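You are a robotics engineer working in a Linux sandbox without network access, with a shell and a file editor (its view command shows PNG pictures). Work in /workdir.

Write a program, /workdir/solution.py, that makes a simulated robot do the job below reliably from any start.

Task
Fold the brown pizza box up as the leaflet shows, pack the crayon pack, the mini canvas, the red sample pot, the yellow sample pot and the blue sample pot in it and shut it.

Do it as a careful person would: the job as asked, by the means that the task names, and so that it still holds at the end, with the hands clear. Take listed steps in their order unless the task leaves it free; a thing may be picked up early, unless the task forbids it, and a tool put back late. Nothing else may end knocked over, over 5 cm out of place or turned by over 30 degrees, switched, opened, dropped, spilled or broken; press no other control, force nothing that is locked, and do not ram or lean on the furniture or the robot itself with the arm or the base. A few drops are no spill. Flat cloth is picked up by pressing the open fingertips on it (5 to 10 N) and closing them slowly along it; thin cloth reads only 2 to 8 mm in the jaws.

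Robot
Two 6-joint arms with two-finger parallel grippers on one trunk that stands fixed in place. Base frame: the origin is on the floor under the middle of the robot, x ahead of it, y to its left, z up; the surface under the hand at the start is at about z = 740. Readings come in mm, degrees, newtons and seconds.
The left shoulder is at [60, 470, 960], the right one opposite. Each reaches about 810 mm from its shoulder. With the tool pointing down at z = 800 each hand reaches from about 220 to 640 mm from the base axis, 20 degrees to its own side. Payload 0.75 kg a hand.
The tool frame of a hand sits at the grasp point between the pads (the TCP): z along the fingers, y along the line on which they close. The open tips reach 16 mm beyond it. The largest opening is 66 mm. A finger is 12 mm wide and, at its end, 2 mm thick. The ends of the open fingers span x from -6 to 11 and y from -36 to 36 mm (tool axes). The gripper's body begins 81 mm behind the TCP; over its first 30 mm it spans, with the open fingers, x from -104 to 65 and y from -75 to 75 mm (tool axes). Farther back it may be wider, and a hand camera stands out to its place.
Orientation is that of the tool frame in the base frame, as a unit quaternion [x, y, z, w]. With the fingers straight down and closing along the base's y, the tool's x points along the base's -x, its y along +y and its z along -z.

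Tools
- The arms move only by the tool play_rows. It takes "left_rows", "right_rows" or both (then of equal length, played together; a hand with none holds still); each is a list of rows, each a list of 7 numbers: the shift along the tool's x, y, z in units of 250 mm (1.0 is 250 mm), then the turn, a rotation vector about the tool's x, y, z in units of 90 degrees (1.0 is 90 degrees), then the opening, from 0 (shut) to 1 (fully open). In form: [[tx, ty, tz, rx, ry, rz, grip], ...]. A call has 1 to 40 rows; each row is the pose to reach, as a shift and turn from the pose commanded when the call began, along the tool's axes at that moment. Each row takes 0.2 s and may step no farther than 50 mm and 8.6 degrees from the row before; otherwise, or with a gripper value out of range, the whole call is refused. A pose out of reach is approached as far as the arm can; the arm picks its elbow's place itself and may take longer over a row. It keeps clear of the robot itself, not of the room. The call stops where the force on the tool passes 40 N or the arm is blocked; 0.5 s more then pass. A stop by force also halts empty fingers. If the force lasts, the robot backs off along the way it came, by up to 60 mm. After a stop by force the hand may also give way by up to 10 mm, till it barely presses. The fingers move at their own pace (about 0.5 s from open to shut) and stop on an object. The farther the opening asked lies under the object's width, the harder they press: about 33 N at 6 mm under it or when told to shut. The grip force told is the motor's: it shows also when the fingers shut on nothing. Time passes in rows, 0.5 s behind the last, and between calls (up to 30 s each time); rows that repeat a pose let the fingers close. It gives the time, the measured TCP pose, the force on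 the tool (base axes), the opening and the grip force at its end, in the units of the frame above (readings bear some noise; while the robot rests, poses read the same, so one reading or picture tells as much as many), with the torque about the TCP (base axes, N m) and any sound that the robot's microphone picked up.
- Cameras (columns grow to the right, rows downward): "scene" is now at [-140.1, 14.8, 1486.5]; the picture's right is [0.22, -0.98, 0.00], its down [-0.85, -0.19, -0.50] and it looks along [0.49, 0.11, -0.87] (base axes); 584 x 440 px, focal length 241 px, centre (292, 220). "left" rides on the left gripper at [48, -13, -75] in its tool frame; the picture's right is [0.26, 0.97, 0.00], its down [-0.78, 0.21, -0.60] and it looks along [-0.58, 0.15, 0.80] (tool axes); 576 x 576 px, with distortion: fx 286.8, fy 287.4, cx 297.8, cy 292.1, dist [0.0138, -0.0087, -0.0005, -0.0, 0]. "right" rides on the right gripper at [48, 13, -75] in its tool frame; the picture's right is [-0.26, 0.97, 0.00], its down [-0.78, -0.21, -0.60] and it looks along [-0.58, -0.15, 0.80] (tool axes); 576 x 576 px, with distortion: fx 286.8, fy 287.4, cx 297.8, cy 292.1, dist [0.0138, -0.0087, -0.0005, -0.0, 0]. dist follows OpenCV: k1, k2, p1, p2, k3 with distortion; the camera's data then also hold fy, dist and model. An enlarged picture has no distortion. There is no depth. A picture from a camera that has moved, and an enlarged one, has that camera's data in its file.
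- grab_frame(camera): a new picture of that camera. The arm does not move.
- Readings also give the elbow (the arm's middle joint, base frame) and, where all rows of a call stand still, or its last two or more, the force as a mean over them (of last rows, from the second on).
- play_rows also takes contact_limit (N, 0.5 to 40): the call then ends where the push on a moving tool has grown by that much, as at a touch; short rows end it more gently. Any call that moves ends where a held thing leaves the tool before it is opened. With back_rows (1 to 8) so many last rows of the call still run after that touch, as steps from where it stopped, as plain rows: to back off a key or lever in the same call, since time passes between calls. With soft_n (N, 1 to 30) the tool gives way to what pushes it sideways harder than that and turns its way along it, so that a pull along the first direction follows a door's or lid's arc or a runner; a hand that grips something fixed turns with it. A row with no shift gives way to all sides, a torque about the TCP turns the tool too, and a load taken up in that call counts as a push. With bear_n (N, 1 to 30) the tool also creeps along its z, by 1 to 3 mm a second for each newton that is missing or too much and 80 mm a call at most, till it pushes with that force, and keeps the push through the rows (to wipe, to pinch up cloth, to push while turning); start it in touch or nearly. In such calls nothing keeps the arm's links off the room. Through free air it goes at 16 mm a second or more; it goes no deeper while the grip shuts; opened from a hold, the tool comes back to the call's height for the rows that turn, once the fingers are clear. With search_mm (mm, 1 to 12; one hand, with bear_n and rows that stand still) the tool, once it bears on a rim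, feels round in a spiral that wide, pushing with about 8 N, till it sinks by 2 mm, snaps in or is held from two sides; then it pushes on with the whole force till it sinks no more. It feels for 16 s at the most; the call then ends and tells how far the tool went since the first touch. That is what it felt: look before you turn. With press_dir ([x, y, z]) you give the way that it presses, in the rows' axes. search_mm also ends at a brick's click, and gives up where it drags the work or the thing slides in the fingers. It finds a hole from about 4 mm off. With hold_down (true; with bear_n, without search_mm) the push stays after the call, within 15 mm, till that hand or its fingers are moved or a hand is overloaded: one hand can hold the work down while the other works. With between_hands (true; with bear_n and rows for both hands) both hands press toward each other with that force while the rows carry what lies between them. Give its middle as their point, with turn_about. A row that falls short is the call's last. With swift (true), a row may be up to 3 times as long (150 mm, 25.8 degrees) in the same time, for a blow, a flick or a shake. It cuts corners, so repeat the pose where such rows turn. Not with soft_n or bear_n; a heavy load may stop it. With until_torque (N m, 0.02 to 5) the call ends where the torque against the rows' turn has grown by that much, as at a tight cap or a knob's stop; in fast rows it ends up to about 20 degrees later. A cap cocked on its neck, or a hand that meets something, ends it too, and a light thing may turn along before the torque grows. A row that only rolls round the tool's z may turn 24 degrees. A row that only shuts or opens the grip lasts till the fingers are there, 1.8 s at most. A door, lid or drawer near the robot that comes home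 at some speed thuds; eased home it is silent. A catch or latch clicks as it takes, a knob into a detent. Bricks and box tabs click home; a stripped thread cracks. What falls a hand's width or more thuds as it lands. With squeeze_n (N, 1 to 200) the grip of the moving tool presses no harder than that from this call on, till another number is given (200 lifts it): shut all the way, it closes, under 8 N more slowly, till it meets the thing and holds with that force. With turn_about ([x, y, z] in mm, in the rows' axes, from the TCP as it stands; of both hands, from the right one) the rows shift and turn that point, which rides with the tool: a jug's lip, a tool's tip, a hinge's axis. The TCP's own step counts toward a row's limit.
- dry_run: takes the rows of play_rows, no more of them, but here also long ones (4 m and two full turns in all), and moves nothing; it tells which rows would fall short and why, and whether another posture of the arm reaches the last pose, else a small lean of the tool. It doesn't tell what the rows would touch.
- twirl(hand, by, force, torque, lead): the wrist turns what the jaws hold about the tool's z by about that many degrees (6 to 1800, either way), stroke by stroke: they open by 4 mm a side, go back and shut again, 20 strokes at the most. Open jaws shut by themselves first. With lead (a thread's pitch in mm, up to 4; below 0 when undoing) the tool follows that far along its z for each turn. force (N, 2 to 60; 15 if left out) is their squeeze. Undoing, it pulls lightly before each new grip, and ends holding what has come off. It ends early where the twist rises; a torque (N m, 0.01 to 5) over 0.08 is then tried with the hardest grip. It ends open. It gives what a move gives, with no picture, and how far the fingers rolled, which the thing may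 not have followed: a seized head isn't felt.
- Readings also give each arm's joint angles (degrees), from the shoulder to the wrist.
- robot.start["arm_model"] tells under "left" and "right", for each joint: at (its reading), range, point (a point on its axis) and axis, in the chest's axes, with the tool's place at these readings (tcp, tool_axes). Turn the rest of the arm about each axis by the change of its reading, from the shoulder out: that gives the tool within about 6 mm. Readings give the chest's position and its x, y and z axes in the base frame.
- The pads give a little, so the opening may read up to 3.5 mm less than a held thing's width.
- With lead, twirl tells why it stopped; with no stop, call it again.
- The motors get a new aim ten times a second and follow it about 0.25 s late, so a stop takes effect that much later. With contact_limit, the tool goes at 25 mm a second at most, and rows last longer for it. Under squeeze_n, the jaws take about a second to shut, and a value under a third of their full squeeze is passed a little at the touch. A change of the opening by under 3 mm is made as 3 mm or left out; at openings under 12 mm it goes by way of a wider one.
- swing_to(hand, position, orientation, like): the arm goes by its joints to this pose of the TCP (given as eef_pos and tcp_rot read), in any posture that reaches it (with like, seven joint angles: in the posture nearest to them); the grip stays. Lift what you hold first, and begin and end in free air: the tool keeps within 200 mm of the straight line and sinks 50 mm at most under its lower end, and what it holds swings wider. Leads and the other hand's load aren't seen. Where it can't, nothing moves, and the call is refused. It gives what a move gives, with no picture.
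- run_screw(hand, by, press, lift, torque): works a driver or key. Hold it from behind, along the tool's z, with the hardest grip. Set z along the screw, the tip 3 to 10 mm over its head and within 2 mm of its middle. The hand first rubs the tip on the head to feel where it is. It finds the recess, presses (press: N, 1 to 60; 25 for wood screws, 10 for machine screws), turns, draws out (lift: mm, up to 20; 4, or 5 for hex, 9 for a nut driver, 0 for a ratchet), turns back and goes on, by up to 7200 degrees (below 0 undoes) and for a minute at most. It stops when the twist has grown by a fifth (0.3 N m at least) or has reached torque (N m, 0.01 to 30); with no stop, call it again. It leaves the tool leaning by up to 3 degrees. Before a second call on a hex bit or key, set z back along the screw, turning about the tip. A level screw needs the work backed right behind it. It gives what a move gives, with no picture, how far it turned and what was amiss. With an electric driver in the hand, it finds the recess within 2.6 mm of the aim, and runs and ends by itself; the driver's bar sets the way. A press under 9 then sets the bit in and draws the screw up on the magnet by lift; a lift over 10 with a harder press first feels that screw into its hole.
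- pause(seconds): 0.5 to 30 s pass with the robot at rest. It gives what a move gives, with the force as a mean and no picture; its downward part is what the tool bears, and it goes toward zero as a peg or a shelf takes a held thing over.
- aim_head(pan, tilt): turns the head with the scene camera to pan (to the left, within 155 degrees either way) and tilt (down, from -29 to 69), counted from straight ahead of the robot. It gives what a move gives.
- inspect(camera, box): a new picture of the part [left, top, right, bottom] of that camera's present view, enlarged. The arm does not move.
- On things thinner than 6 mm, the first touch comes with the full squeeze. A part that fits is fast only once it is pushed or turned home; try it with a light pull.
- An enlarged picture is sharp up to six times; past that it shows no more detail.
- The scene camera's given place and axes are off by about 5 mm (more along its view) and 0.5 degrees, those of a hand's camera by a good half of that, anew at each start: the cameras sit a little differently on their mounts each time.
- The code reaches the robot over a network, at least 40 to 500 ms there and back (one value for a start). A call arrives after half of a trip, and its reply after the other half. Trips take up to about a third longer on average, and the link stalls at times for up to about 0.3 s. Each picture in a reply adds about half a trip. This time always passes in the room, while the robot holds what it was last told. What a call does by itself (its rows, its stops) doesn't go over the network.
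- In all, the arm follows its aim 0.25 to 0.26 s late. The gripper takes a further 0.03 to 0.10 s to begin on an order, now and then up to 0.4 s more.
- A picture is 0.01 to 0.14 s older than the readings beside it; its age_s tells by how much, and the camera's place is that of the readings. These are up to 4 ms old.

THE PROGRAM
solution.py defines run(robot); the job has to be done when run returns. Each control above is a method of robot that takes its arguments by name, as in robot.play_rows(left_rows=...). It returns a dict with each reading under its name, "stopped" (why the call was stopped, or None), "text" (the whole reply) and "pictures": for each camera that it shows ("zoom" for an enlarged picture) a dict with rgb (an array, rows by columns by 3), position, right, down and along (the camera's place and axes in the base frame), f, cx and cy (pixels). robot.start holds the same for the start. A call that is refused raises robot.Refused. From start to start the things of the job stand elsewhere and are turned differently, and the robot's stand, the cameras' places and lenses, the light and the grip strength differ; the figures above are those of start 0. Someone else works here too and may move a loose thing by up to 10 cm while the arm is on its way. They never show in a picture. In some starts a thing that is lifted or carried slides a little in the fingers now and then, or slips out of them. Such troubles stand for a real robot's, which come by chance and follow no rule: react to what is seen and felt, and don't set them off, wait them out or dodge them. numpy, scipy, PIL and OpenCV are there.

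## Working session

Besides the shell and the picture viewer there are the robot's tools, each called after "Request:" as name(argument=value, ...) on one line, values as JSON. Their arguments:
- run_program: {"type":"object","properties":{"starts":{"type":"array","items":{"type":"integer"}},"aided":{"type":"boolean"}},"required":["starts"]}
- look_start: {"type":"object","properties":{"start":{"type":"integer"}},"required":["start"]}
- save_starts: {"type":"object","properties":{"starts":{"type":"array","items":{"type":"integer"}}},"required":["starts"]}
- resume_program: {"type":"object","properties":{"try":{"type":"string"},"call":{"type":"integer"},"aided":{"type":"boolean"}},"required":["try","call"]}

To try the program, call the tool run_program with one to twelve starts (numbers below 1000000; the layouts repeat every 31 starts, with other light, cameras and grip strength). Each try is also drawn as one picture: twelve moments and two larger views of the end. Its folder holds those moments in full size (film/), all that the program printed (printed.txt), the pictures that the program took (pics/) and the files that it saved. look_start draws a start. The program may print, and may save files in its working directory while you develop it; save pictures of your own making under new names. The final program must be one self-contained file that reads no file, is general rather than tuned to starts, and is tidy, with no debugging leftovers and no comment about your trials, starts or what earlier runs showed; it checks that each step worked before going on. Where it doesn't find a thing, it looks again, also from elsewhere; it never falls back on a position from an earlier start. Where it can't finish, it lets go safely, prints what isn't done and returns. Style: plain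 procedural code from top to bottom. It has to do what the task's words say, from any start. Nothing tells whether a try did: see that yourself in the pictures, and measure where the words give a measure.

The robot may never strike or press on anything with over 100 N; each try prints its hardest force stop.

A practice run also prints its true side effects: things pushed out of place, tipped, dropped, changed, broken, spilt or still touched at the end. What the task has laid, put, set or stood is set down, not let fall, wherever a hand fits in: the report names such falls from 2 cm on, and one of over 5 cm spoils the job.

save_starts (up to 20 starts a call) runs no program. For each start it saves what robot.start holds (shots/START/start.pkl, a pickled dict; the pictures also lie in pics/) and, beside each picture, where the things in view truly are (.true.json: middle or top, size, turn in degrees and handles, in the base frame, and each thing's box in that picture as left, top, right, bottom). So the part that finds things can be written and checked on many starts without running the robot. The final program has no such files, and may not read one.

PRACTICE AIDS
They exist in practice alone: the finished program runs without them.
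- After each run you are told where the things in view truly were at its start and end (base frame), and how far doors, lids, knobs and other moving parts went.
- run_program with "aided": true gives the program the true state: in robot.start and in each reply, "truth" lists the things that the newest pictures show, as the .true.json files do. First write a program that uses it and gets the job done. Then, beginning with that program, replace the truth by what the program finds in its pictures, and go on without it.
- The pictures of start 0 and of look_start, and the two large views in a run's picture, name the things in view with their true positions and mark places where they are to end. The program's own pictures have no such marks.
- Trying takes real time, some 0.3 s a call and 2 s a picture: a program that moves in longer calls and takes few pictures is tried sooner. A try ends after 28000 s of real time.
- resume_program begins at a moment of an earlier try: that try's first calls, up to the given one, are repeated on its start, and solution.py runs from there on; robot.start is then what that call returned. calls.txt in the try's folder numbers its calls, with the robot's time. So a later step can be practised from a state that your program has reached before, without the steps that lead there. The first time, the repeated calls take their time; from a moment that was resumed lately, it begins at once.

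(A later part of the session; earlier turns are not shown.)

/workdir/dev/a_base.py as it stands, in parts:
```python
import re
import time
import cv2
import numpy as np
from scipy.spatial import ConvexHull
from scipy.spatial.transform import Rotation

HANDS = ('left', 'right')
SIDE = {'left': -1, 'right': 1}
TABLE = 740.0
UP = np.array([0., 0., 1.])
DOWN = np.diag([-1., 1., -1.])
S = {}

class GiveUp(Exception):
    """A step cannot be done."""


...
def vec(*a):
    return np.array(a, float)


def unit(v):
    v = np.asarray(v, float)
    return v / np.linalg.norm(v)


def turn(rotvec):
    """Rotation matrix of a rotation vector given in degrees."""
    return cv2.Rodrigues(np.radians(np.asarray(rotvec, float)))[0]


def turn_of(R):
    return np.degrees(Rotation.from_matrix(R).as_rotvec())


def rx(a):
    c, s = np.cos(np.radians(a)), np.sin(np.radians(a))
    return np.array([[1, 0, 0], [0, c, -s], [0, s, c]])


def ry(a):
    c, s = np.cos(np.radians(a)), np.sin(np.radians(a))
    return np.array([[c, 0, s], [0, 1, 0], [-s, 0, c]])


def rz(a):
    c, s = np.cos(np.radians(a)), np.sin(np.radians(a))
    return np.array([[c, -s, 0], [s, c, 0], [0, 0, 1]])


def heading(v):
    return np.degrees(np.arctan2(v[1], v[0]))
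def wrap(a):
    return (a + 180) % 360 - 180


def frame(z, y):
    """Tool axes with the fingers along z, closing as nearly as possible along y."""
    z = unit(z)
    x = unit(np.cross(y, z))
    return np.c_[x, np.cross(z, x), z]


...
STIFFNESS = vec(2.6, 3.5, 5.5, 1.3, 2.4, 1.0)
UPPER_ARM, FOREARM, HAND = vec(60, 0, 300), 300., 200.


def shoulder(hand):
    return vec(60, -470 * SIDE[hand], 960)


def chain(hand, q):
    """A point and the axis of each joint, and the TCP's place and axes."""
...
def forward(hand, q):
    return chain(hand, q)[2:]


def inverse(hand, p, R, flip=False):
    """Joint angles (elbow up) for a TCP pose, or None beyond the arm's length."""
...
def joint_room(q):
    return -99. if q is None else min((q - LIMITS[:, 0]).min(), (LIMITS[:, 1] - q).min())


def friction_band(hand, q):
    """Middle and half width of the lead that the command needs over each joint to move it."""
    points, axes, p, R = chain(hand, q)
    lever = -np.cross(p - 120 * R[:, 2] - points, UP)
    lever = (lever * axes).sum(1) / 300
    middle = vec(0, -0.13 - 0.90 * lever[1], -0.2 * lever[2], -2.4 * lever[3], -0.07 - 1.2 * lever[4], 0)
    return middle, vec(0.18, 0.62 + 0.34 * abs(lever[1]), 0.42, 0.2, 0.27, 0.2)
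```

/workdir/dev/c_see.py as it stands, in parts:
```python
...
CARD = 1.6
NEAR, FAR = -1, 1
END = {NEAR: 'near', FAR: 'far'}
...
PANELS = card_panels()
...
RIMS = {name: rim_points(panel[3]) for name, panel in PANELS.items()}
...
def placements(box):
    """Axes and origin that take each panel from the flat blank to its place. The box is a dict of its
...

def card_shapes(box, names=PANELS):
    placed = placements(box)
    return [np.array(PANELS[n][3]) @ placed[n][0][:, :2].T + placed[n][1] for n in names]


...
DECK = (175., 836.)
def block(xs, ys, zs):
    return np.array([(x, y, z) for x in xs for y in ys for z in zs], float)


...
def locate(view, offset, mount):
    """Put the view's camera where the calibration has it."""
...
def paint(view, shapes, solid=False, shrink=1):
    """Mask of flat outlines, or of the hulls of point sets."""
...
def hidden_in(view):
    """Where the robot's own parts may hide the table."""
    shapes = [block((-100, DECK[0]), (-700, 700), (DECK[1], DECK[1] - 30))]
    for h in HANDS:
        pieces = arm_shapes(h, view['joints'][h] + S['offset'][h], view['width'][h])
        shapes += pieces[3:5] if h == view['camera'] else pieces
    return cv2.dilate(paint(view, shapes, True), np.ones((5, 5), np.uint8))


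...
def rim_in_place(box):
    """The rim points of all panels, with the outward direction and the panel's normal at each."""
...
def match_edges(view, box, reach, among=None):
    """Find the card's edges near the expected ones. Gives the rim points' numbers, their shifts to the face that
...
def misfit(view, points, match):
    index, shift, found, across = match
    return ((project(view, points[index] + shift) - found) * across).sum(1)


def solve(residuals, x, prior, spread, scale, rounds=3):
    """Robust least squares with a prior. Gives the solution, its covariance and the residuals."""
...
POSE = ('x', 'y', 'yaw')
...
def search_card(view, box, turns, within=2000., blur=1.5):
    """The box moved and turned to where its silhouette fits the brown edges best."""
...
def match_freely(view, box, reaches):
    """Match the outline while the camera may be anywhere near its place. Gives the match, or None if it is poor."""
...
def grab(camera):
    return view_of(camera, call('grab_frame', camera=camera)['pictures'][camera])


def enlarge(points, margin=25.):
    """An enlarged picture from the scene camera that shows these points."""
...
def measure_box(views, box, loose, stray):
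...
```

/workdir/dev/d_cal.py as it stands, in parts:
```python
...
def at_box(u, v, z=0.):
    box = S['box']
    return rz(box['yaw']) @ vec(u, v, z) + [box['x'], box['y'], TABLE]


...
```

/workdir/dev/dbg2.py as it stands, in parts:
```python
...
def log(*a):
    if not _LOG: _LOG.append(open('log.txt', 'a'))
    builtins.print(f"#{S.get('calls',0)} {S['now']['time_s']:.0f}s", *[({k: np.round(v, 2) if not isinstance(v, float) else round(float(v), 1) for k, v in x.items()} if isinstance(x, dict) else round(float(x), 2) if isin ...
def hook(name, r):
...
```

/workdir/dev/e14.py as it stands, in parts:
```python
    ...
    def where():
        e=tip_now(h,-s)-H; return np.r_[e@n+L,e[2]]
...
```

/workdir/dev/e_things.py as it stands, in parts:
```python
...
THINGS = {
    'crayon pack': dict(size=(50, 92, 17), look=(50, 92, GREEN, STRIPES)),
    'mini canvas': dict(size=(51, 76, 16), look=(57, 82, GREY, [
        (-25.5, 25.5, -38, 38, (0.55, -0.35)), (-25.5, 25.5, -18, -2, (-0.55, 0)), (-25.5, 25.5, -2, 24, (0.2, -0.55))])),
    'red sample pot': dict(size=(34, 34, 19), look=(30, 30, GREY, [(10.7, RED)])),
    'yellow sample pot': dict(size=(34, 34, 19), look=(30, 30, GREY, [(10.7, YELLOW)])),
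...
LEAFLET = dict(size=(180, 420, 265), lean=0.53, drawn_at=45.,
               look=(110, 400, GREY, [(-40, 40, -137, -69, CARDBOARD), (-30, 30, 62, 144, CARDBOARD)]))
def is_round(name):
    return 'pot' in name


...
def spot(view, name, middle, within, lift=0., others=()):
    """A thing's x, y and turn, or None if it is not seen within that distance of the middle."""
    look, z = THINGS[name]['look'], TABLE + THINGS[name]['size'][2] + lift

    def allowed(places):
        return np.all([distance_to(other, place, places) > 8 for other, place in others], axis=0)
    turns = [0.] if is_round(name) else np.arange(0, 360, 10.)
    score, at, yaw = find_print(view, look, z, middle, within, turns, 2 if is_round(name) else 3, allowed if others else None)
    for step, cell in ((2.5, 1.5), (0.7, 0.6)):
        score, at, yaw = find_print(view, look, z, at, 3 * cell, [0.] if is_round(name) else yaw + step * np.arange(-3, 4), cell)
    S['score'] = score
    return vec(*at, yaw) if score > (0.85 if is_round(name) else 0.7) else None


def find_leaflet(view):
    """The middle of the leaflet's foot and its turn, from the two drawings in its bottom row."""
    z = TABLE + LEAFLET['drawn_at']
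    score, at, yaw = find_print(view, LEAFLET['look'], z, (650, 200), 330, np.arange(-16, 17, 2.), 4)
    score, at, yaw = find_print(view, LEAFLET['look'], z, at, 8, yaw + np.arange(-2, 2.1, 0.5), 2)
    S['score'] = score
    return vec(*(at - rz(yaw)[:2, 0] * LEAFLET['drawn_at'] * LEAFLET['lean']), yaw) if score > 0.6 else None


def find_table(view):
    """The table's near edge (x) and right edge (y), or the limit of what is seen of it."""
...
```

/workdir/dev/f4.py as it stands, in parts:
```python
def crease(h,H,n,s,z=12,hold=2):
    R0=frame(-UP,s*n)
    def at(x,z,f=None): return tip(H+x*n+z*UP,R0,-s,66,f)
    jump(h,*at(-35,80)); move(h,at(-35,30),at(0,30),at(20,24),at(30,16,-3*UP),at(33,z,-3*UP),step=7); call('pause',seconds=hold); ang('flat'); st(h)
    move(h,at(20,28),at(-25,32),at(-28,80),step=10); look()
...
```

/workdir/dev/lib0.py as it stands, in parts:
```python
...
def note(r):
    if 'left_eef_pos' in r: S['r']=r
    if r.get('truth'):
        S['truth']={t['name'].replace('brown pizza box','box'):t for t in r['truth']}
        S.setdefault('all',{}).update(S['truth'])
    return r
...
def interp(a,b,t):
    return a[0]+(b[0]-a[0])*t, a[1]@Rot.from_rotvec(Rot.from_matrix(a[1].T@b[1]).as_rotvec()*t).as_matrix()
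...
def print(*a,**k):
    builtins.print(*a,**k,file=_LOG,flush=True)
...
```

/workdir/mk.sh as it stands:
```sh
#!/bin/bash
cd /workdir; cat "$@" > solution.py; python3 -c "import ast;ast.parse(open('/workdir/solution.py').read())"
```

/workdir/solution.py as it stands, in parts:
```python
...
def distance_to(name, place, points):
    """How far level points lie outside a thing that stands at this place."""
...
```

```bash
cd /workdir; mkdir -p old; cp dev/a_base.py dev/b_move.py dev/c_see.py dev/d_cal.py dev/e_things.py old/; mkdir -p src; cp dev/a_base.py src/a_base.py; cp dev/c_see.py src/c_see.py; cp dev/e_things.py src/d_things.py
python3 - <<'E'
import re
p='/workdir/src/a_base.py'; s=open(p).read()
s=s.replace('''import re
import time
import cv2
import numpy as np
from scipy.spatial import ConvexHull
''','''"""Fold the pizza box up as its leaflet shows, pack the five things in it and shut it.

Lengths are in mm, angles in degrees, forces in N. In the box's frame u runs across the box, away from the
robot, v runs from the front wall to the lid, and z counts from the table.
"""
import re

import cv2
import numpy as np
from numpy.linalg import norm
from scipy.spatial import ConvexHull, cKDTree
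''')
s=s.replace('''UP = np.array([0., 0., 1.])
''','''U, V, UP = np.eye(3)
''')
s=s.replace('''class GiveUp(Exception):
    """A step cannot be done."""
''','''class Hitch(Exception):
    """A try at a step went wrong; the step may be tried again."""


class GiveUp(Exception):
    """The job cannot be finished."""
''')
s=s.replace('''def unit(v):''','''def sin(a):
    return np.sin(np.radians(a))


def cos(a):
    return np.cos(np.radians(a))


def unit(v):''')
s=re.sub(r"def rx\(a\):.*?def heading",'''def rx(a):
    c, s = cos(a), sin(a)
    return np.array([[1, 0, 0], [0, c, -s], [0, s, c]])


def ry(a):
    c, s = cos(a), sin(a)
    return np.array([[c, 0, s], [0, 1, 0], [-s, 0, c]])


def rz(a):
    c, s = cos(a), sin(a)
    return np.array([[c, -s, 0], [s, c, 0], [0, 0, 1]])


def heading''',s,flags=re.S)
s=s.replace('np.linalg.norm','norm')
s=s.replace("UPPER_ARM, FOREARM, HAND = vec(60, 0, 300), 300., 200.","UPPER_ARM, FOREARM, HAND = vec(60, 0, 300), 300., 200.\nREACH = 594.")
s=s.replace('''def friction_band''','''def reach_left(hand, p, R):
    """How much farther the wrist could be from the shoulder at this pose."""
    return REACH - norm(p - HAND * R[:, 2] - shoulder(hand))


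def friction_band''')
open(p,'w').write(s)
p='/workdir/src/c_see.py'; s=open(p).read()
s=s.replace('np.linalg.norm','norm')
s=re.sub(r"def hand_shapes.*?def colour_of",'''BODY = [block((-24, 26), (-77, 77), (-72, -102)), block((20, 66), (-28, 28), (-68, -96)),
        block((-112, -20), (-28, 28), (-88, -142)), block((-38, 38), (-36, 36), (-100, -230))]
FINGER = np.r_[block((-4, 10), (0, 3), (16,)), block((-27, 32), (2, 26), (-46,)), block((-22, 24), (3, 29), (-75,))]


def hand_shapes(p, R, width):
    """Convex pieces that hold the two fingers and the gripper's body."""
    fingers = [(FINGER + [0, width / 2, 0]) * [1, s, 1] for s in (-1, 1)]
    return [piece @ R.T + p for piece in fingers + BODY]


def arm_shapes(hand, q, width):
    points, axes, p, R = chain(hand, q)
    ball = np.r_[26 * block((-1, 1), (-1, 1), (-1, 1)), 45 * np.eye(3), -45 * np.eye(3)]
    return hand_shapes(p, R, width) + [np.r_[a + ball, b + ball] for a, b in ((points[0], points[2]), (points[2], points[3]))]


def colour_of''',s,flags=re.S)
s=s.replace("shapes += pieces[3:5] if h == view['camera'] else pieces\n    return cv2.dilate(paint(view, shapes, True), np.ones((5, 5), np.uint8))",
"shapes += pieces[:2] if h == view['camera'] else pieces\n    size = 17 if view['camera'] in HANDS else int(view['K'][0, 0] / 130) * 2 + 3\n    return cv2.dilate(paint(view, shapes, True), np.ones((size, size), np.uint8))")
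s=s.replace('''def card_shapes(''','''def at_box(point):
    box = S['box']
    return rz(box['yaw']) @ vec(*point) + [box['x'], box['y'], TABLE]


def in_box(points):
    box = S['box']
    return (points - [box['x'], box['y'], TABLE]) @ rz(box['yaw'])


def card_shapes(''')
open(p,'w').write(s)
p='/workdir/src/d_things.py'; s=open(p).read()
s=s.replace('np.linalg.norm','norm').replace("    S['score'] = score\n    return vec(*at, yaw) if score > (0.85","    log('spot', view['camera'], name, score, at, yaw)\n    return vec(*at, yaw) if score > (0.8").replace("    S['score'] = score\n","    log('leaflet', score)\n")
s=s.replace("LEAFLET['lean']), yaw) if","LEAFLET['lean']), yaw + 1.5) if")
open(p,'w').write(s)
E
cat > src/b_move.py <<'E'


# ---------------------------------------------------------------- motion

def call(name, **args):
    reply = getattr(S['robot'], name)(**args)
    if 'left_eef_pos' in reply:
        S['now'] = reply
    S['heard'] += str(reply.get('heard') or '')
    hook(name, reply)
    return reply


def read_pose(hand):
    now = S['now']
    return np.array(now[hand + '_eef_pos'], float), Rotation.from_quat(now[hand + '_tcp_rot']).as_matrix()


def read_joints(hand):
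    told = np.delete(np.array(S['now'][hand + '_joint angles'], float), 2)
    finer = inverse(hand, *read_pose(hand), told[4] < 0)
    return finer if finer is not None and abs(finer - told).max() < 0.5 else told


def joints(hand):
    """The joint angles as they are believed truly to be."""
    return read_joints(hand) + S['offset'][hand]


def pose(hand):
    return forward(hand, joints(hand))


def aim(hand):
    return forward(hand, S['aim'][hand])


def opening(hand):
    return S['now'][hand + '_grip_width']


def begin(robot):
    S.update(robot=robot, now=robot.start, heard='', things={}, leaflet=None, load=None, pinned={},
             offset={h: np.zeros(6) for h in HANDS}, mount={c: np.zeros(6) for c in HANDS + ('scene',)})
    S.update(aim={h: joints(h) for h in HANDS}, lean={h: np.zeros(6) for h in HANDS},
             push={h: np.zeros(3) for h in HANDS}, command={h: read_pose(h) for h in HANDS},
             grip={h: min(66., opening(h)) for h in HANDS})


def command_for(hand, q, lean, push):
    """The pose to command so that the joints stand at q while the fingertips exert the push."""
    middle, half = friction_band(hand, q)
    points, axes, p, R = chain(hand, q)
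    torque = (np.cross(p + 16 * R[:, 2] - points, push) * axes).sum(1) / 1000
    return forward(hand, q - S['offset'][hand] + middle + half * lean + torque / STIFFNESS)


def trace(hand, way, step=15.):
    """Joint angles, openings and pushes along straight lines through (place, axes, opening, push) points."""
    q, grip, push = S['aim'][hand], S['grip'][hand], S['push'][hand]
    p0, R0 = forward(hand, q)
    track = []
    for point in way:
        p, R, g, f = [old if new is None else new
                      for old, new in zip((p0, R0, grip, np.zeros(3)), tuple(point) + (None,) * 3)]
        swing = turn_of(R0.T @ R)
        n = max(1, int(np.ceil(max(norm(p - p0) / step, norm(swing) / min(5.5, step / 2.5), norm(f - push) / 6) - 1e-6)))
        for t in np.arange(1, n + 1) / n:
            new = inverse(hand, p0 + t * (p - p0), R0 @ turn(t * swing), q[4] < 0)
            if joint_room(new) < 0 or abs(new - q).max() > 40:
                raise Hitch('the %s arm cannot follow its way' % hand)
            q = new
            track.append((q, grip + t * (g - grip), push + t * (f - push)))
        p0, R0, grip, push = p, R, g, f
    return track


def commands(hand, track, length, rest):
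    """Poses to command along a joint track, each joint led by its friction."""
    q, lean = S['aim'][hand], S['lean'][hand]
    track = track + [track[-1]] * (length - len(track) + (2 if rest else 0))
    result = []
    for i, (new, grip, push) in enumerate(track):
        lean = np.clip(lean + (new - q) / 0.12, -1, 1) * (i < length + 1)
        q = new
        result.append(command_for(hand, q, lean, push) + (grip, q, lean, push))
    return result


def rows_to(hand, poses):
    p0, R0 = S['command'][hand]
    return [np.r_[R0.T @ (p - p0) / 250, turn_of(R0.T @ R) / 90, np.clip(g / 66, 0, 1)].tolist() for p, R, g, *_ in poses]


def settle(hand):
    """Command the hand's aim as an absolute pose."""
    q = S['aim'][hand]
    place, axes = command_for(hand, q, S['lean'][hand], S['push'][hand])
    try:
        call('swing_to', hand=hand, position=place.tolist(), orientation=Rotation.from_matrix(axes).as_quat().tolist(),
             like=np.insert(q - S['offset'][hand], 2, 0).tolist())
        S['command'][hand] = place, axes
    except S['robot'].Refused as refusal:
        log('  REFUSED', str(refusal)[:200])
        stay(hand)
        S['command'][hand] = read_pose(hand)


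def stay(hand):
    S['aim'][hand], S['lean'][hand], S['push'][hand] = joints(hand), np.zeros(6), np.zeros(3)


def play(tracks, rest=True, **options):
    """Play joint tracks, one for each hand named."""
    length = max(len(t) for t in tracks.values())
    todo = {h: commands(h, t, length, rest) for h, t in tracks.items()}
    while any(todo.values()):
        count = min(40, *map(len, todo.values()))
        try:
            reply = call('play_rows', **{h + '_rows': rows_to(h, todo[h][:count]) for h in todo}, **options)
        except S['robot'].Refused as refusal:
            for h in todo:
                settle(h)
            raise Hitch(str(refusal))
        why = reply['stopped'] or ('out of reach' if 'out of reach' in reply['text'] else '')
        row = re.search(r'row (\d+)', why)
        done = min(count, max(1, int(row.group(1)))) if row else count
        for h in todo:
            p, R, S['grip'][h], S['aim'][h], S['lean'][h], S['push'][h] = todo[h][done - 1]
            S['command'][h] = p, R
            todo[h] = todo[h][done:]
        if why:
            harmless = 'held thing' in why and S['load'] is None
            for h in HANDS:
                if h in todo and not harmless:
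                    stay(h)
                settle(h)
            if not harmless:
                raise Hitch(why)


def move(hand, *way, step=15., **options):
    play({hand: trace(hand, way, step)}, **options)
E
cat > src/e_clear.py <<'E'


# ---------------------------------------------------------------- keeping clear

PARK = {'left': (vec(290, 560, 990), DOWN), 'right': (vec(290, -450, 990), DOWN)}


def skin(piece, step):
    """Points all over the surface of a convex piece."""
    points = []
    for a, b, c in piece[ConvexHull(piece, qhull_options='QJ').simplices]:
        n = int(2 * max(norm(b - a), norm(c - a), norm(c - b)) / step) + 1
        points += [a + (b - a) * i / n + (c - a) * j / n for i in range(n + 1) for j in range(n + 1 - i)]
    points = np.array(points)
    return np.r_[piece, points[np.unique(np.round(points / step), axis=0, return_index=True)[1]]]


def solid_of(name):
    width, length, height = THINGS[name]['size']
    if is_round(name):
        return np.array([rz(a) @ vec(width / 2, 0, z) for a in range(0, 360, 20) for z in (0, height)])
    return block((-width / 2, width / 2), (-length / 2, length / 2), (0, height))


BODY_SKIN = np.concatenate([skin(piece, 20) for piece in BODY])
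FINGER_SKIN = skin(FINGER, 7)
THING_SKIN = {name: skin(solid_of(name), 5) for name in THINGS}
PANEL_SKIN = {name: np.r_[RIMS[name][0], skin(np.c_[panel[3], np.zeros(len(panel[3]))], 12)] for name, panel in PANELS.items()}


def hand_points(p, R, width):
    finger = FINGER_SKIN + [0, width / 2, 0]
    return np.r_[finger, finger * [1, -1, 1], BODY_SKIN] @ R.T + p


def arm_points(hand, q, width):
    points, axes, p, R = chain(hand, q)
    forearm = np.linspace(points[2], points[3], 9)[:, None] + 42 * np.r_[np.eye(3), -np.eye(3)]
    return np.r_[hand_points(p, R, width), forearm.reshape(-1, 3)]


def thing_points(name, place):
    return THING_SKIN[name] @ rz(place[2]).T + [place[0], place[1], TABLE]


def obstacles(hand, but=None):
    """What stands up from the table and may be moved: card, things and the other arm."""
    other = HANDS[hand == 'left']
    points = [arm_points(other, S['aim'][other], S['grip'][other])]
    points += [thing_points(name, place) for name, place in S['things'].items() if name != but]
    if 'box' in S:
        points += [PANEL_SKIN[name] @ R.T + t for name, (R, t) in placements(S['box']).items()]
    points = np.concatenate(points)
    return cKDTree(points[points[:, 2] > TABLE + 5])


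def off_leaflet(points):
    if S['leaflet'] is None:
        return np.full(len(points), 99.)
    depth, width, height = LEAFLET['size']
    x, y, z = ((points - [*S['leaflet'][:2], TABLE]) @ rz(S['leaflet'][2])).T
    return np.max([(LEAFLET['lean'] * z - x) / np.hypot(1, LEAFLET['lean']), abs(y) - width / 2, z - height, x - depth], 0)


def off_deck(points):
    return np.maximum(points[:, 0] - DECK[0], points[:, 2] - DECK[1])


def clearance(points, tree, enough=40.):
    """The least distance from the points to the loose obstacles, the leaflet and the robot's deck."""
    return min(tree.query(points, distance_upper_bound=enough)[0].min(), off_leaflet(points).min(), off_deck(points).min(), enough)


def leg(hand, q0, q1):
    """Joint angles, a row apart, that take the TCP along a straight line if they can."""
    p0, p1 = forward(hand, q0)[0], forward(hand, q1)[0]
    count = 4
    while True:
        shares = np.arange(count + 1)[:, None] / count
        track = list(q0 + shares * (q1 - q0))
        straight = [inverse(hand, p0 + t * (p1 - p0), forward(hand, q)[1]) for t, q in zip(shares, track)]
        if all(joint_room(q) > 0 and abs(q - plain).max() < 30 for q, plain in zip(straight, track)):
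            track = straight
        poses = [forward(hand, q) for q in track]
        stride = max(max(norm(b[0] - a[0]) / 40, norm(turn_of(a[1].T @ b[1])) / 7) for a, b in zip(poses, poses[1:]))
        if stride <= 1:
            return [0.7 * track[0] + 0.3 * track[1]] + track[1:]
        count = int(count * stride) + 1


def travel(hand, p, R, grip=None, *_):
    """Go to a pose in free air by the lowest way that keeps clear of everything."""
    grip = S['grip'][hand] if grip is None else grip
    tree, start, goal = obstacles(hand), S['aim'][hand], inverse(hand, p, R)
    if joint_room(goal) < 0:
        raise Hitch('a place is out of the %s arm\'s reach' % hand)

    def room(q):
        points = arm_points(hand, q, max(grip, S['grip'][hand]))
        if S['load'] is not None:
            at, axes = forward(hand, q)
            points = np.r_[points, S['load'] @ axes.T + at]
        return min(clearance(points, tree), points[:, 2].min() - TABLE)
    need, ends, best = min(25, room(start), room(goal)) - 3, (forward(hand, start), (p, R)), (-np.inf, None)
    for rise, back in [(None, 0)] + [(rise, back) for rise in (0, 40, 90, 150, 220) for back in (0, 80)]:
        stations = [start, goal]
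        if rise is not None:
            level = max(at[2] for at, _ in ends) + rise
            stations[1:1] = [inverse(hand, vec(*at[:2], level) - back * unit((at - shoulder(hand)) * [1, 1, 0]), axes) for at, axes in ends]
        if min(map(joint_room, stations[1:])) < 0:
            continue
        track = [q for a, b in zip(stations, stations[1:]) if abs(a - b).max() > 0.01 or rise is None for q in leg(hand, a, b)]
        least = min(room(q) for a, b in zip([start] + track, track) for q in (b, (a + b) / 2)) if track else -np.inf
        if least > best[0]:
            best = least, track
        if least >= need:
            break
    log('  travel', hand, rise, back, len(best[1]), 'need', need, 'got', best[0]) if best[0] < max(need, 8) or (rise or 0) > 40 else None
    if best[0] < min(need, 6):
        raise Hitch('there is no clear way for the %s hand' % hand)
    S['pinned'].pop(hand, None)
    play({hand: [(q, grip, np.zeros(3)) for q in best[1]]})


def lift_off(hand):
    """Take the push off, loosen the fingers and rise clear."""
    S['pinned'].pop(hand, None)
    p, R = pose(hand)
    rise = min(80, TABLE + 150 - p[2])
    if rise > 0:
        grip = max(S['grip'][hand], opening(hand) + 12 * (opening(hand) > 1.5))
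        back = np.clip(5 - reach_left(hand, p + rise * UP, R), 0, 30) * unit((shoulder(hand) - p) * [1, 1, 0])
        move(hand, (p + UP, R), (p + 3 * UP, R, grip), (p + 3 * UP, R), (p + rise * UP + back, R), step=16, squeeze_n=200)


def park(hand):
    if norm(aim(hand)[0] - PARK[hand][0]) > 30:
        lift_off(hand)
        travel(hand, *PARK[hand], 66)
E
cat > src/f_look.py <<'E'


# ---------------------------------------------------------------- finding the blank, calibration

def find_blank():
    """Find the flat blank with the scene camera. Gives an enlarged view of it."""
    for attempt in range(3):
        S['whole'] = grab('scene')
        S['box'] = search_card(S['whole'], dict(x=400., y=100., yaw=0.), range(-180, 180, 4))
        view = enlarge(np.concatenate(card_shapes(S['box'])))
        S['box'] = search_card(view, S['box'], range(-4, 5), 25, 0.8)
        view['match'] = match_freely(view, S['box'], (10, 6, 3, 3))
        if view['match']:
            return view
        call('aim_head', pan=30 * attempt - 15, tilt=52)
    raise GiveUp('the flat box is not to be seen')


def find_room():
    """Find the leaflet and the table's edges."""
    for attempt in range(3):
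        view = enlarge(block((230, 760), (-400, 800), (TABLE,)), 20 * attempt)
        S['table'], S['leaflet'] = find_table(view), find_leaflet(view)
        log('room', S['table'], S['leaflet'])
        if S['leaflet'] is not None:
            return
    raise GiveUp('the leaflet is not to be seen')


def viewpoints(hand):
    """Poses, as unlike each other as may be, from which the hand's camera sees much of the blank."""
    random, tree, found = np.random.default_rng(0), obstacles(hand), []
    for _ in range(3000):
        p = vec(random.uniform(280, 480), S['box']['y'] + random.uniform(-350, 300), TABLE + random.uniform(130, 260))
        target = at_box((random.uniform(-60, 60), random.uniform(-80, 200), 0))
        R = frame(target - p, rz(random.uniform(0, 360)) @ U) @ ry(15)
        q = inverse(hand, p, R)
        if joint_room(q) > 10 and reach_left(hand, p, R) > 0 and q[4] > 15 and abs(q[3]) < 60 and abs(q[5]) < 125 and R[2, 2] < -0.6:
            points = arm_points(hand, q, 66)
            if points[:, 2].min() > TABLE + 95 and clearance(points, tree, 50) == 50:
                found.append(q)
        if len(found) == 80:
            break
    chosen = found[:1]
    while len(chosen) < min(12, len(found)):
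        chosen.append(max(found, key=lambda q: min(norm((q - c) * [2, 2, 2, 1, 1, 0.6]) for c in chosen)))
    return sorted(chosen[:8], key=lambda q: q[5]) + chosen[8:]


def match_from_hand(view):
    """Match the blank in a picture from a hand whose pose may be far off."""
    box = S['box']
    seen = search_card(view, box, range(-10, 11, 2), 70, 2.5)
    swing = rz(box['yaw'] - seen['yaw'])
    view['R'], view['t'] = swing @ view['R'], swing @ (view['t'] - [seen['x'], seen['y'], 0]) + [box['x'], box['y'], 0]
    view['match'] = match_freely(view, box, (20, 14, 9, 6, 3, 3))
    return view['match']


def adjust(views):
    """Fit the blank's place, the cameras' mounts and the joints' offsets to all views at once."""
    cameras = ('scene',) + HANDS

    def unpack(x):
        return dict(zip(POSE, x)), dict(zip(HANDS, x[3:15].reshape(2, 6))), dict(zip(cameras, x[15:].reshape(3, 6)))

    def residuals(x):
        box, offset, mount = unpack(x)
        points = rim_in_place(box)[0]
        for view in views:
            locate(view, offset, mount)
        return np.concatenate([misfit(view, points, view['match']) * (3 if view['camera'] == 'scene' else 1) for view in views])
    x = np.concatenate([[S['box'][k] for k in POSE]] + [S['offset'][h] for h in HANDS] + [S['mount'][c] for c in cameras])
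    prior = np.r_[x[:3], np.zeros(30)]
    spread = np.r_[50, 50, 10, [2.] * 12, [0.4] * 3, [5.] * 3, ([0.25] * 3 + [3.] * 3) * 2]
    for scale in (30, 5, 2, 1.5):
        x, _, r = solve(residuals, x, prior, spread, scale, 2)
    before = S['offset']
    S['box'], S['offset'], S['mount'] = unpack(x)
    for h in HANDS:
        S['aim'][h] = S['aim'][h] + S['offset'][h] - before[h]
    return np.median(abs(r))


def calibrate():
    """Learn where the hands and cameras truly are from pictures of the flat blank."""
    views = [find_blank()]
    find_room()
    for hand in HANDS:
        good = 0
        for q in viewpoints(hand):
            travel(hand, *forward(hand, q))
            view = grab(hand)
            if match_from_hand(view):
                views.append(view)
                good += 1
                if good in (1, 3):
                    adjust(views)
            log('view', hand, view['expected'], view['match'] and len(view['match'][0]))
            if good == 8:
                break
        park(hand)
        if good < 4:
            raise Hitch('the %s camera does not show the flat box where it was' % hand)
    error = adjust(views)
    last = enlarge(np.concatenate(card_shapes(S['box'])))
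    still = (abs(misfit(last, rim_in_place(S['box'])[0], match_edges(last, S['box'], 4))) < 1).sum() / max(1, last['expected'])
    log('calibrated', error, still, S['box'], S['offset'], S['mount'])
    if error > 1.2 or still < 0.7:
        raise Hitch('the cameras do not agree on where the box lies')
    find_room()


# ---------------------------------------------------------------- looking at the work

def observe(*loose, hand=None):
    """Measure the box's place and the angles of the loose creases anew. Gives how far the box has moved."""
    before = S['box']
    for attempt in range(3):
        views = [enlarge(np.concatenate(card_shapes(before)), 25 + 60 * attempt)] + ([grab(hand)] if hand else [])
        for stray in (0, 30, 140):
            box, share, _ = measure_box(views, before, loose, stray)
            note(before, box, loose, share, stray)
            if share > 0.55:
                S['box'] = box
                return max(np.hypot(box['x'] - before['x'], box['y'] - before['y']), 3 * abs(box['yaw'] - before['yaw']))
        if attempt:
            for h in HANDS:
                park(h)
            hand = None
    raise GiveUp('the box is not to be made out')


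def lookouts():
    """Poses from which the hands' cameras look over the table, part by part."""
    for hand, ys in (('right', (-220, -20)), ('left', (180, 400))):
        for y in ys:
            for x in (330, 450):
                ahead = unit((vec(x, y, 0) - shoulder(hand)) * [1, 1, 0])
                yield hand, vec(x, y, TABLE + 210) - 90 * ahead, frame(-UP, np.cross(UP, ahead))


def seek(names):
    """Find things with the scene camera, and what it does not show with the hands' cameras."""
    def look_in(view, middle, within):
        for name in names:
            if name not in S['things']:
                place = spot(view, name, middle, within, 0, list(S['things'].items()))
                if place is not None:
                    S['things'][name] = place
        return all(name in S['things'] for name in names)
    for name in names:
        S['things'].pop(name, None)
    for y in S['table'][1] + vec(230, 650):
        if look_in(enlarge([vec(470, y, TABLE)], 250), (470, y), 270):
            return
    for hand, p, R in lookouts():
        park(HANDS[hand == 'left'])
        lift_off(hand)
        travel(hand, p, R, 66)
        if look_in(grab(hand), p - 90 * R[:, 0], 230):
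            return
    raise GiveUp('the %s is not to be seen' % ' and the '.join(name for name in names if name not in S['things']))
E
```

```text
(no output)
```

```bash
cd /workdir; cat > src/g_fold.py <<'E'


# ---------------------------------------------------------------- fingertips on the card

PINS = {  # hand, place on the card, heading and angle of the fingers' lean, force
    'base from the front': ('right', (0, -75), 64, 30, 20),
    'base from the back': ('left', (0, 52), -90, 25, 18),
    'front of the base': ('left', (0, -60), -90, 30, 25),
    'lid': ('right', (0, 168), 76, 30, 22)}


def tip(point, R, side=0, gap=0., push=(0, 0, 0)):
    """The way point that puts a fingertip (side -1 or 1; 0 for midway) at a point, all given in the box's frame."""
    Q = rz(S['box']['yaw'])
    return at_box(point) - Q @ R @ vec(3, side * gap / 2, 16), Q @ R, gap, Q @ vec(*push)


def tip_now(hand, side):
    p, R = pose(hand)
    return in_box(p + R @ vec(3, side * opening(hand) / 2, 16))


def leaning(toward, angle):
    """The turn that makes upright fingers point that much toward a level direction."""
    return turn(np.cross(UP, toward) * -angle)


def raised(point, height):
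    return (point[0] + height * UP,) + tuple(point[1:3])


def angle_of(name):
    return S['box'].get(name, 0.)


def check_unmoved():
    if observe() > 12:
        raise Hitch('the box has been moved')


def pin_way(name):
    hand, at, toward, tilt, force = PINS[name]
    toward = rz(toward) @ U
    R = leaning(toward, tilt) @ frame(-UP, toward * SIDE[hand])
    return [tip((*at, z), R, push=-f * UP) for z, f in ((70, 0), (12, 0), (-1, 0), (-1, force))]


def pin(name):
    """Hold the card down on the table with one hand's shut fingers."""
    hand = PINS[name][0]
    if S['pinned'].get(hand) != name:
        park(HANDS[hand == 'left'])
        lift_off(hand)
        travel(hand, *pin_way(name)[0])
        check_unmoved()
        move(hand, *pin_way(name)[1:], step=8, squeeze_n=200)
        S['pinned'][hand] = name
        st(hand, 'pin')
    check_unmoved()


def steer(hand, point, most=10.):
    """Go to a point against a load, learning the push that it takes."""
    p, R, gap, push = point
    for _ in range(3):
        move(hand, (p, R, gap, push), step=6)
        at, axes = pose(hand)
        miss = p + 16 * R[:, 2] - at - 16 * axes[:, 2]
        if norm(miss) < 2:
            return
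        push = push + 0.6 * miss
        push *= min(1, most / norm(push))


def lead_along(hand, way):
    """Aim where the hand is, with the joints' friction taken up for a motion this way."""
    S['aim'][hand] = joints(hand)
    p, R = aim(hand)
    ahead = inverse(hand, p + way, R)
    if ahead is not None:
        S['lean'][hand] = np.clip((ahead - S['aim'][hand]) / 0.02, -1, 1)


# ---------------------------------------------------------------- sides, wings and flap

FOLDS = {  # pin, point on the crease, inward direction, panel's length, side of the inner finger, skew, overbend, angle to keep
    'far side': ('base from the front', (91, 30), -U, 51.3, 1, 20, 152, 78),
    'near side': ('base from the front', (-91, 30), U, 51.3, -1, 10, 152, 78),
    'far wing': ('lid', (87.5, 265), -U, 44, 1, 15, 162, 86),
    'near wing': ('lid', (-87.5, 265), U, 44, -1, 3, 162, 86),
    'flap': ('lid', (0, 328.8), -V, 44.2, -1, 0, 105, 45)}


def fold_tip(name, x, z, lean=0., down=0.):
    """The outer fingertip x inward of a panel's crease and z over the table."""
    _, at, inward, _, side, skew, _, _ = FOLDS[name]
    R = leaning(inward, lean) @ leaning(-V, skew) @ frame(-UP, side * inward)
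    return tip(vec(*at, z) + x * inward, R, -side, 66, -down * UP)


def lift_by_edge(name):
    """Feel along the table for a panel's edge, press on that and lift it. Gives how far off its place the edge was."""
    _, at, inward, length, side, _, _, _ = FOLDS[name]
    Q = rz(S['box']['yaw'])
    move('left', *[fold_tip(name, -length - 3.5, z, 6, down) for z, down in ((12, 0), (4, 0), (-1, 3))], step=10)
    felt = [tip_now('left', -side)]
    for _ in range(5):
        lead_along('left', Q @ inward)
        move('left', pose('left') + (66, Q @ (10 * inward - 4.5 * UP)), step=3)
        felt.append(tip_now('left', -side))
        if (felt[-1] - felt[-2]) @ inward < 0.6 and felt[-1][2] < felt[0][2] + 0.5:
            break
    log('feel', name, *[vec((f - vec(*at, 0)) @ inward + length, f[2]).round(1) for f in felt])
    lead_along('left', Q @ inward)
    R = Q.T @ pose('left')[1]
    way = [tip(felt[-1], R, -side, 66, 9 * inward - 2 * UP)]
    for a in (2, 8, 16, 30, 45):
        push = 9 * (cos(a) * inward - sin(a) * UP) * np.interp(a, [16, 45], [1, 0.6]) + 1.5 * UP
        way.append(tip(felt[-1] + length * ((1 - cos(a)) * inward + sin(a) * UP), R, -side, 66, push))
    move('left', *way, step=4)
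    return np.clip((felt[-1] - vec(*at, 0)) @ inward + length, -4, 4), np.clip(felt[0][2], -3, 3)


def fold(name):
    """Raise a panel and bend it over so far that it springs back to where it should stand."""
    holder, _, _, length, _, _, top, least = FOLDS[name]
    pin(holder)
    travel('left', *fold_tip(name, -length - 3.5, 70, 6))
    dx, dz, r = 0, 0, length - (14 if top < 155 else 10)
    if angle_of(name) < 30:
        dx, dz = lift_by_edge(name)
    else:
        move('left', fold_tip(name, -length - 3.5, 10, 6), fold_tip(name, -30, 22), step=10)
        top = min(top + 6, 166)
    way = [fold_tip(name, dx - r * cos(a), dz + r * sin(a) + 1, 0, 3 * (a > 120)) for a in (60, 90, *np.linspace(min(115, top), top, 3))]
    move('left', *way, step=7)
    steer('left', way[-1])
    call('pause', seconds=2)
    move('left', *[fold_tip(name, dx + x, z) for x, z in ((min(0.6, -cos(top)) * r, 0.85 * r), (-25, r + 2), (-30, 110))], step=10)
    observe(name, hand='left')
    return angle_of(name) >= least


# ---------------------------------------------------------------- ears

EARS = {'%s %s ear' % (END[end], wall): (end, side) for wall, side in (('back', 1), ('front', -1)) for end in (FAR, NEAR)}
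EAR_PIN = {1: 'base from the front', -1: 'base from the back'}


def ear_way(name, start=-27, depth=22):
    """One fingertip sweeps the ear round till it stands across the box; the other then bends it on into the box."""
    end, wall = EARS[name]
    side = -end * wall
    R = leaning(-wall * V, 22) @ frame(-UP, wall * U)
    marks = [(-1, start, -45, 66, 75), (-1, start, -45, 66, 13), (-1, 0, -47, 66, 13), (-1, 18, -43, 60, 13), (-1, 33, -30, 55, 13),
             (-1, 42, -10, 30, 13), (-1, 42, -10, 0, 13), (1, 42, -10, 60, 13), (1, 42, 12, 49, 13), (1, 32, 30, 36, 13),
             (1, depth, 40, depth + 1.5, 13), (1, 32, 30, 40, 13), (1, 42, 12, 50, 13), (1, 42, -12, 55, 13), (1, 42, -12, 55, 105)]
    return [tip((end * (91 - x), wall * (92.2 - y), z), R, finger * side, gap) for finger, x, y, gap, z in marks]


def fold_ear(name):
    hand = 'left' if EARS[name][1] == 1 else 'right'
    pin(EAR_PIN[EARS[name][1]])
    way = ear_way(name, -27 if angle_of(name) < 15 else -14, 22 if angle_of(name) < 50 else 17)
    travel(hand, *way[0])
    for point in way[1:11]:
        move(hand, point, step=8)
    call('pause', seconds=3)
    move(hand, *way[11:], step=12)
    observe(name, hand=hand)
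    return angle_of(name) >= 75


# ---------------------------------------------------------------- the front wall

def tongue_way():
    """A fingertip presses on the near edge of the front wall's tongue and lifts it."""
    def at(a, out, up, push=(0, 0, 0)):
        R = leaning(V, -0.2 * a) @ leaning(U, np.interp(a, [12, 40], [6, 18])) @ frame(-UP, -U)
        return tip((-86 - out, -94.6 - 88 * cos(a), 88 * sin(a) + up), R, 1, 66, push)
    return ([at(0, 6, 70), at(0, 6, 6), at(0, 6, -1, -5 * UP), at(0, 0, 0, 2 * U - 3 * UP), at(0, 0, 0, 8 * U - 2 * UP), at(0, 0, 0, 8 * U)]
            + [at(a, 0, 0, 8 * U + 1.5 * (cos(a) * UP + sin(a) * V)) for a in (1, 14, 24, 33, 40, 48)] + [at(48, 14, 0), at(48, 14, 50)])


def front_tip(finger, x, z, gap, tilt, push=(0, 0)):
    """The inner (1) or outer (-1) fingertip x inward of the front wall's crease."""
    return tip((0, x - 94.6, z), leaning(V, tilt) @ frame(-UP, V), finger, gap, (0, *push))


def wall_way():
    marks = ((-116, 90, 40), (-114, 6, 40), (-97, 14, 40), (-85, 38, 40), (-62, 55, 40), (-35, 52, 30), (-2, 40, 15), (-40, 45, 15), (-70, 120, 15))
    return [front_tip(-1, x, z, 66, tilt) for x, z, tilt in marks]


def roll_way(begun=False):
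    """The outer finger backs the front wall while the inner one draws the tongue over and down inside it."""
    if begun:
        marks = [(-30, 125, 50, 35), (-30, 64, 50, 35), (10, 66, 50, 35)]
    else:
        marks = [(-95, 125, 40, 40), (-90, 60, 40, 40), (-60, 78, 40, 40), (-30, 94, 40, 40), (-5, 99, 40, 40), (10, 96, 40, 40, (2, -1)),
                 (18, 88, 40, 40, (2, -3)), (21, 77, 40, 40, (1, -3)), (21, 66, 38, 40, (0, -5)), (21, 58, 35, 40, (0, -5)), (21, 53, 33, 40, (0, -5))]
    marks += [(36, 54, 50, 35, (0, -3)), (44, 40, 54, 25, (0, -3)), (40, 25, 47, 15, (0, -3)), (32, 14, 37, 6, (0, -3)), (25, 7, 29, 0, (0, -3)),
              (16, 7, 18, 0, (0, -1)), (9, 8, 10, 0), (5.5, 8, 3, 0), (5.5, 7, 6, 0, (0, -15)), (15, 14, 25, 0), (15, 100, 25, 0)]
    return [front_tip(1, *mark) for mark in marks]


def ridge_way():
    return [tip((0, -91.6, z), frame(-UP, -U), push=-force * UP) for z, force in ((100, 0), (57, 0), (53.5, 5), (53.5, 18), (58, 0), (120, 0))]


def lift_tongue():
    pin('front of the base')
    way = tongue_way()
    travel('right', *way[0])
    move('right', way[1], step=15)
    move('right', way[2], step=6)
    move('right', *way[3:6], step=3)
    st('right', 'edge')
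    for point in way[6:12]:
        move('right', point, step=4, rest=False)
    move('right', *way[12:])
    observe('front')
    return angle_of('front') > 5


def raise_front():
    pin('base from the back')
    way = wall_way()
    travel('right', *way[0])
    for point in way[1:7]:
        move('right', point, step=10)
    call('pause', seconds=2)
    move('right', *way[7:])
    observe('front')
    if angle_of('front') < 5:
        lift_tongue()
    return angle_of('front') > 35


def roll_front():
    """Roll the tongue over the front ears and press its tabs home."""
    pin('base from the back')
    S['heard'] = ''
    way = roll_way(angle_of('top') + angle_of('inner') > 50)
    travel('right', *way[0])
    for point in way[1:]:
        move('right', point, step=6 if point is not way[-1] else 15, squeeze_n=200)
    S['box'].update(front=90., top=88., inner=92.)
    observe('front', hand='right')
    if angle_of('front') < 80:
        S['box'].update(top=55., inner=40.)
        observe('front', 'inner', 'top', hand='right')
        return False
    S['box'].update({name: 90. for name in ('front', 'top', 'inner', 'near side', 'far side', 'near front ear', 'far front ear')})
    for _ in range(2):
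        way = ridge_way()
        travel('right', *way[0])
        move('right', *way[1:4], step=8)
        move('right', *way[4:])
        if 'click' in S['heard']:
            return True
    return False


# ---------------------------------------------------------------- back wall and lid

BACK_CREASE = vec(0, 94.6, 0)


def front_grip_way():
    R = frame(-UP, V)
    return [tip((0, -92.2, z), R, 0, gap, -force * UP) for z, gap, force in ((90, 30, 0), (30, 30, 0), (30, 0, 0), (30, 0, 10))]


def wing_grip(angle, gap, back=0.):
    """The fingers about the near wing, with the back wall and the lid swung up by an angle."""
    swing, R = turn(U * angle), leaning(-V, 28) @ frame(-UP, -U)
    return tip(BACK_CREASE + swing @ (vec(-87.5, 170, 15) - back * R[:, 2]), swing @ R, 0, gap)


def behind(x, z):
    """The left hand's shut fingers, coming from behind the box, x ahead of the back wall's crease."""
    return tip(BACK_CREASE + vec(0, -x, z), leaning(-V, 48) @ frame(-UP, -U))


def under_lid(angle):
    return behind(-205 * cos(angle) - 5 * sin(angle), 205 * sin(angle) - 5 * cos(angle))


def on_lid(angle, along):
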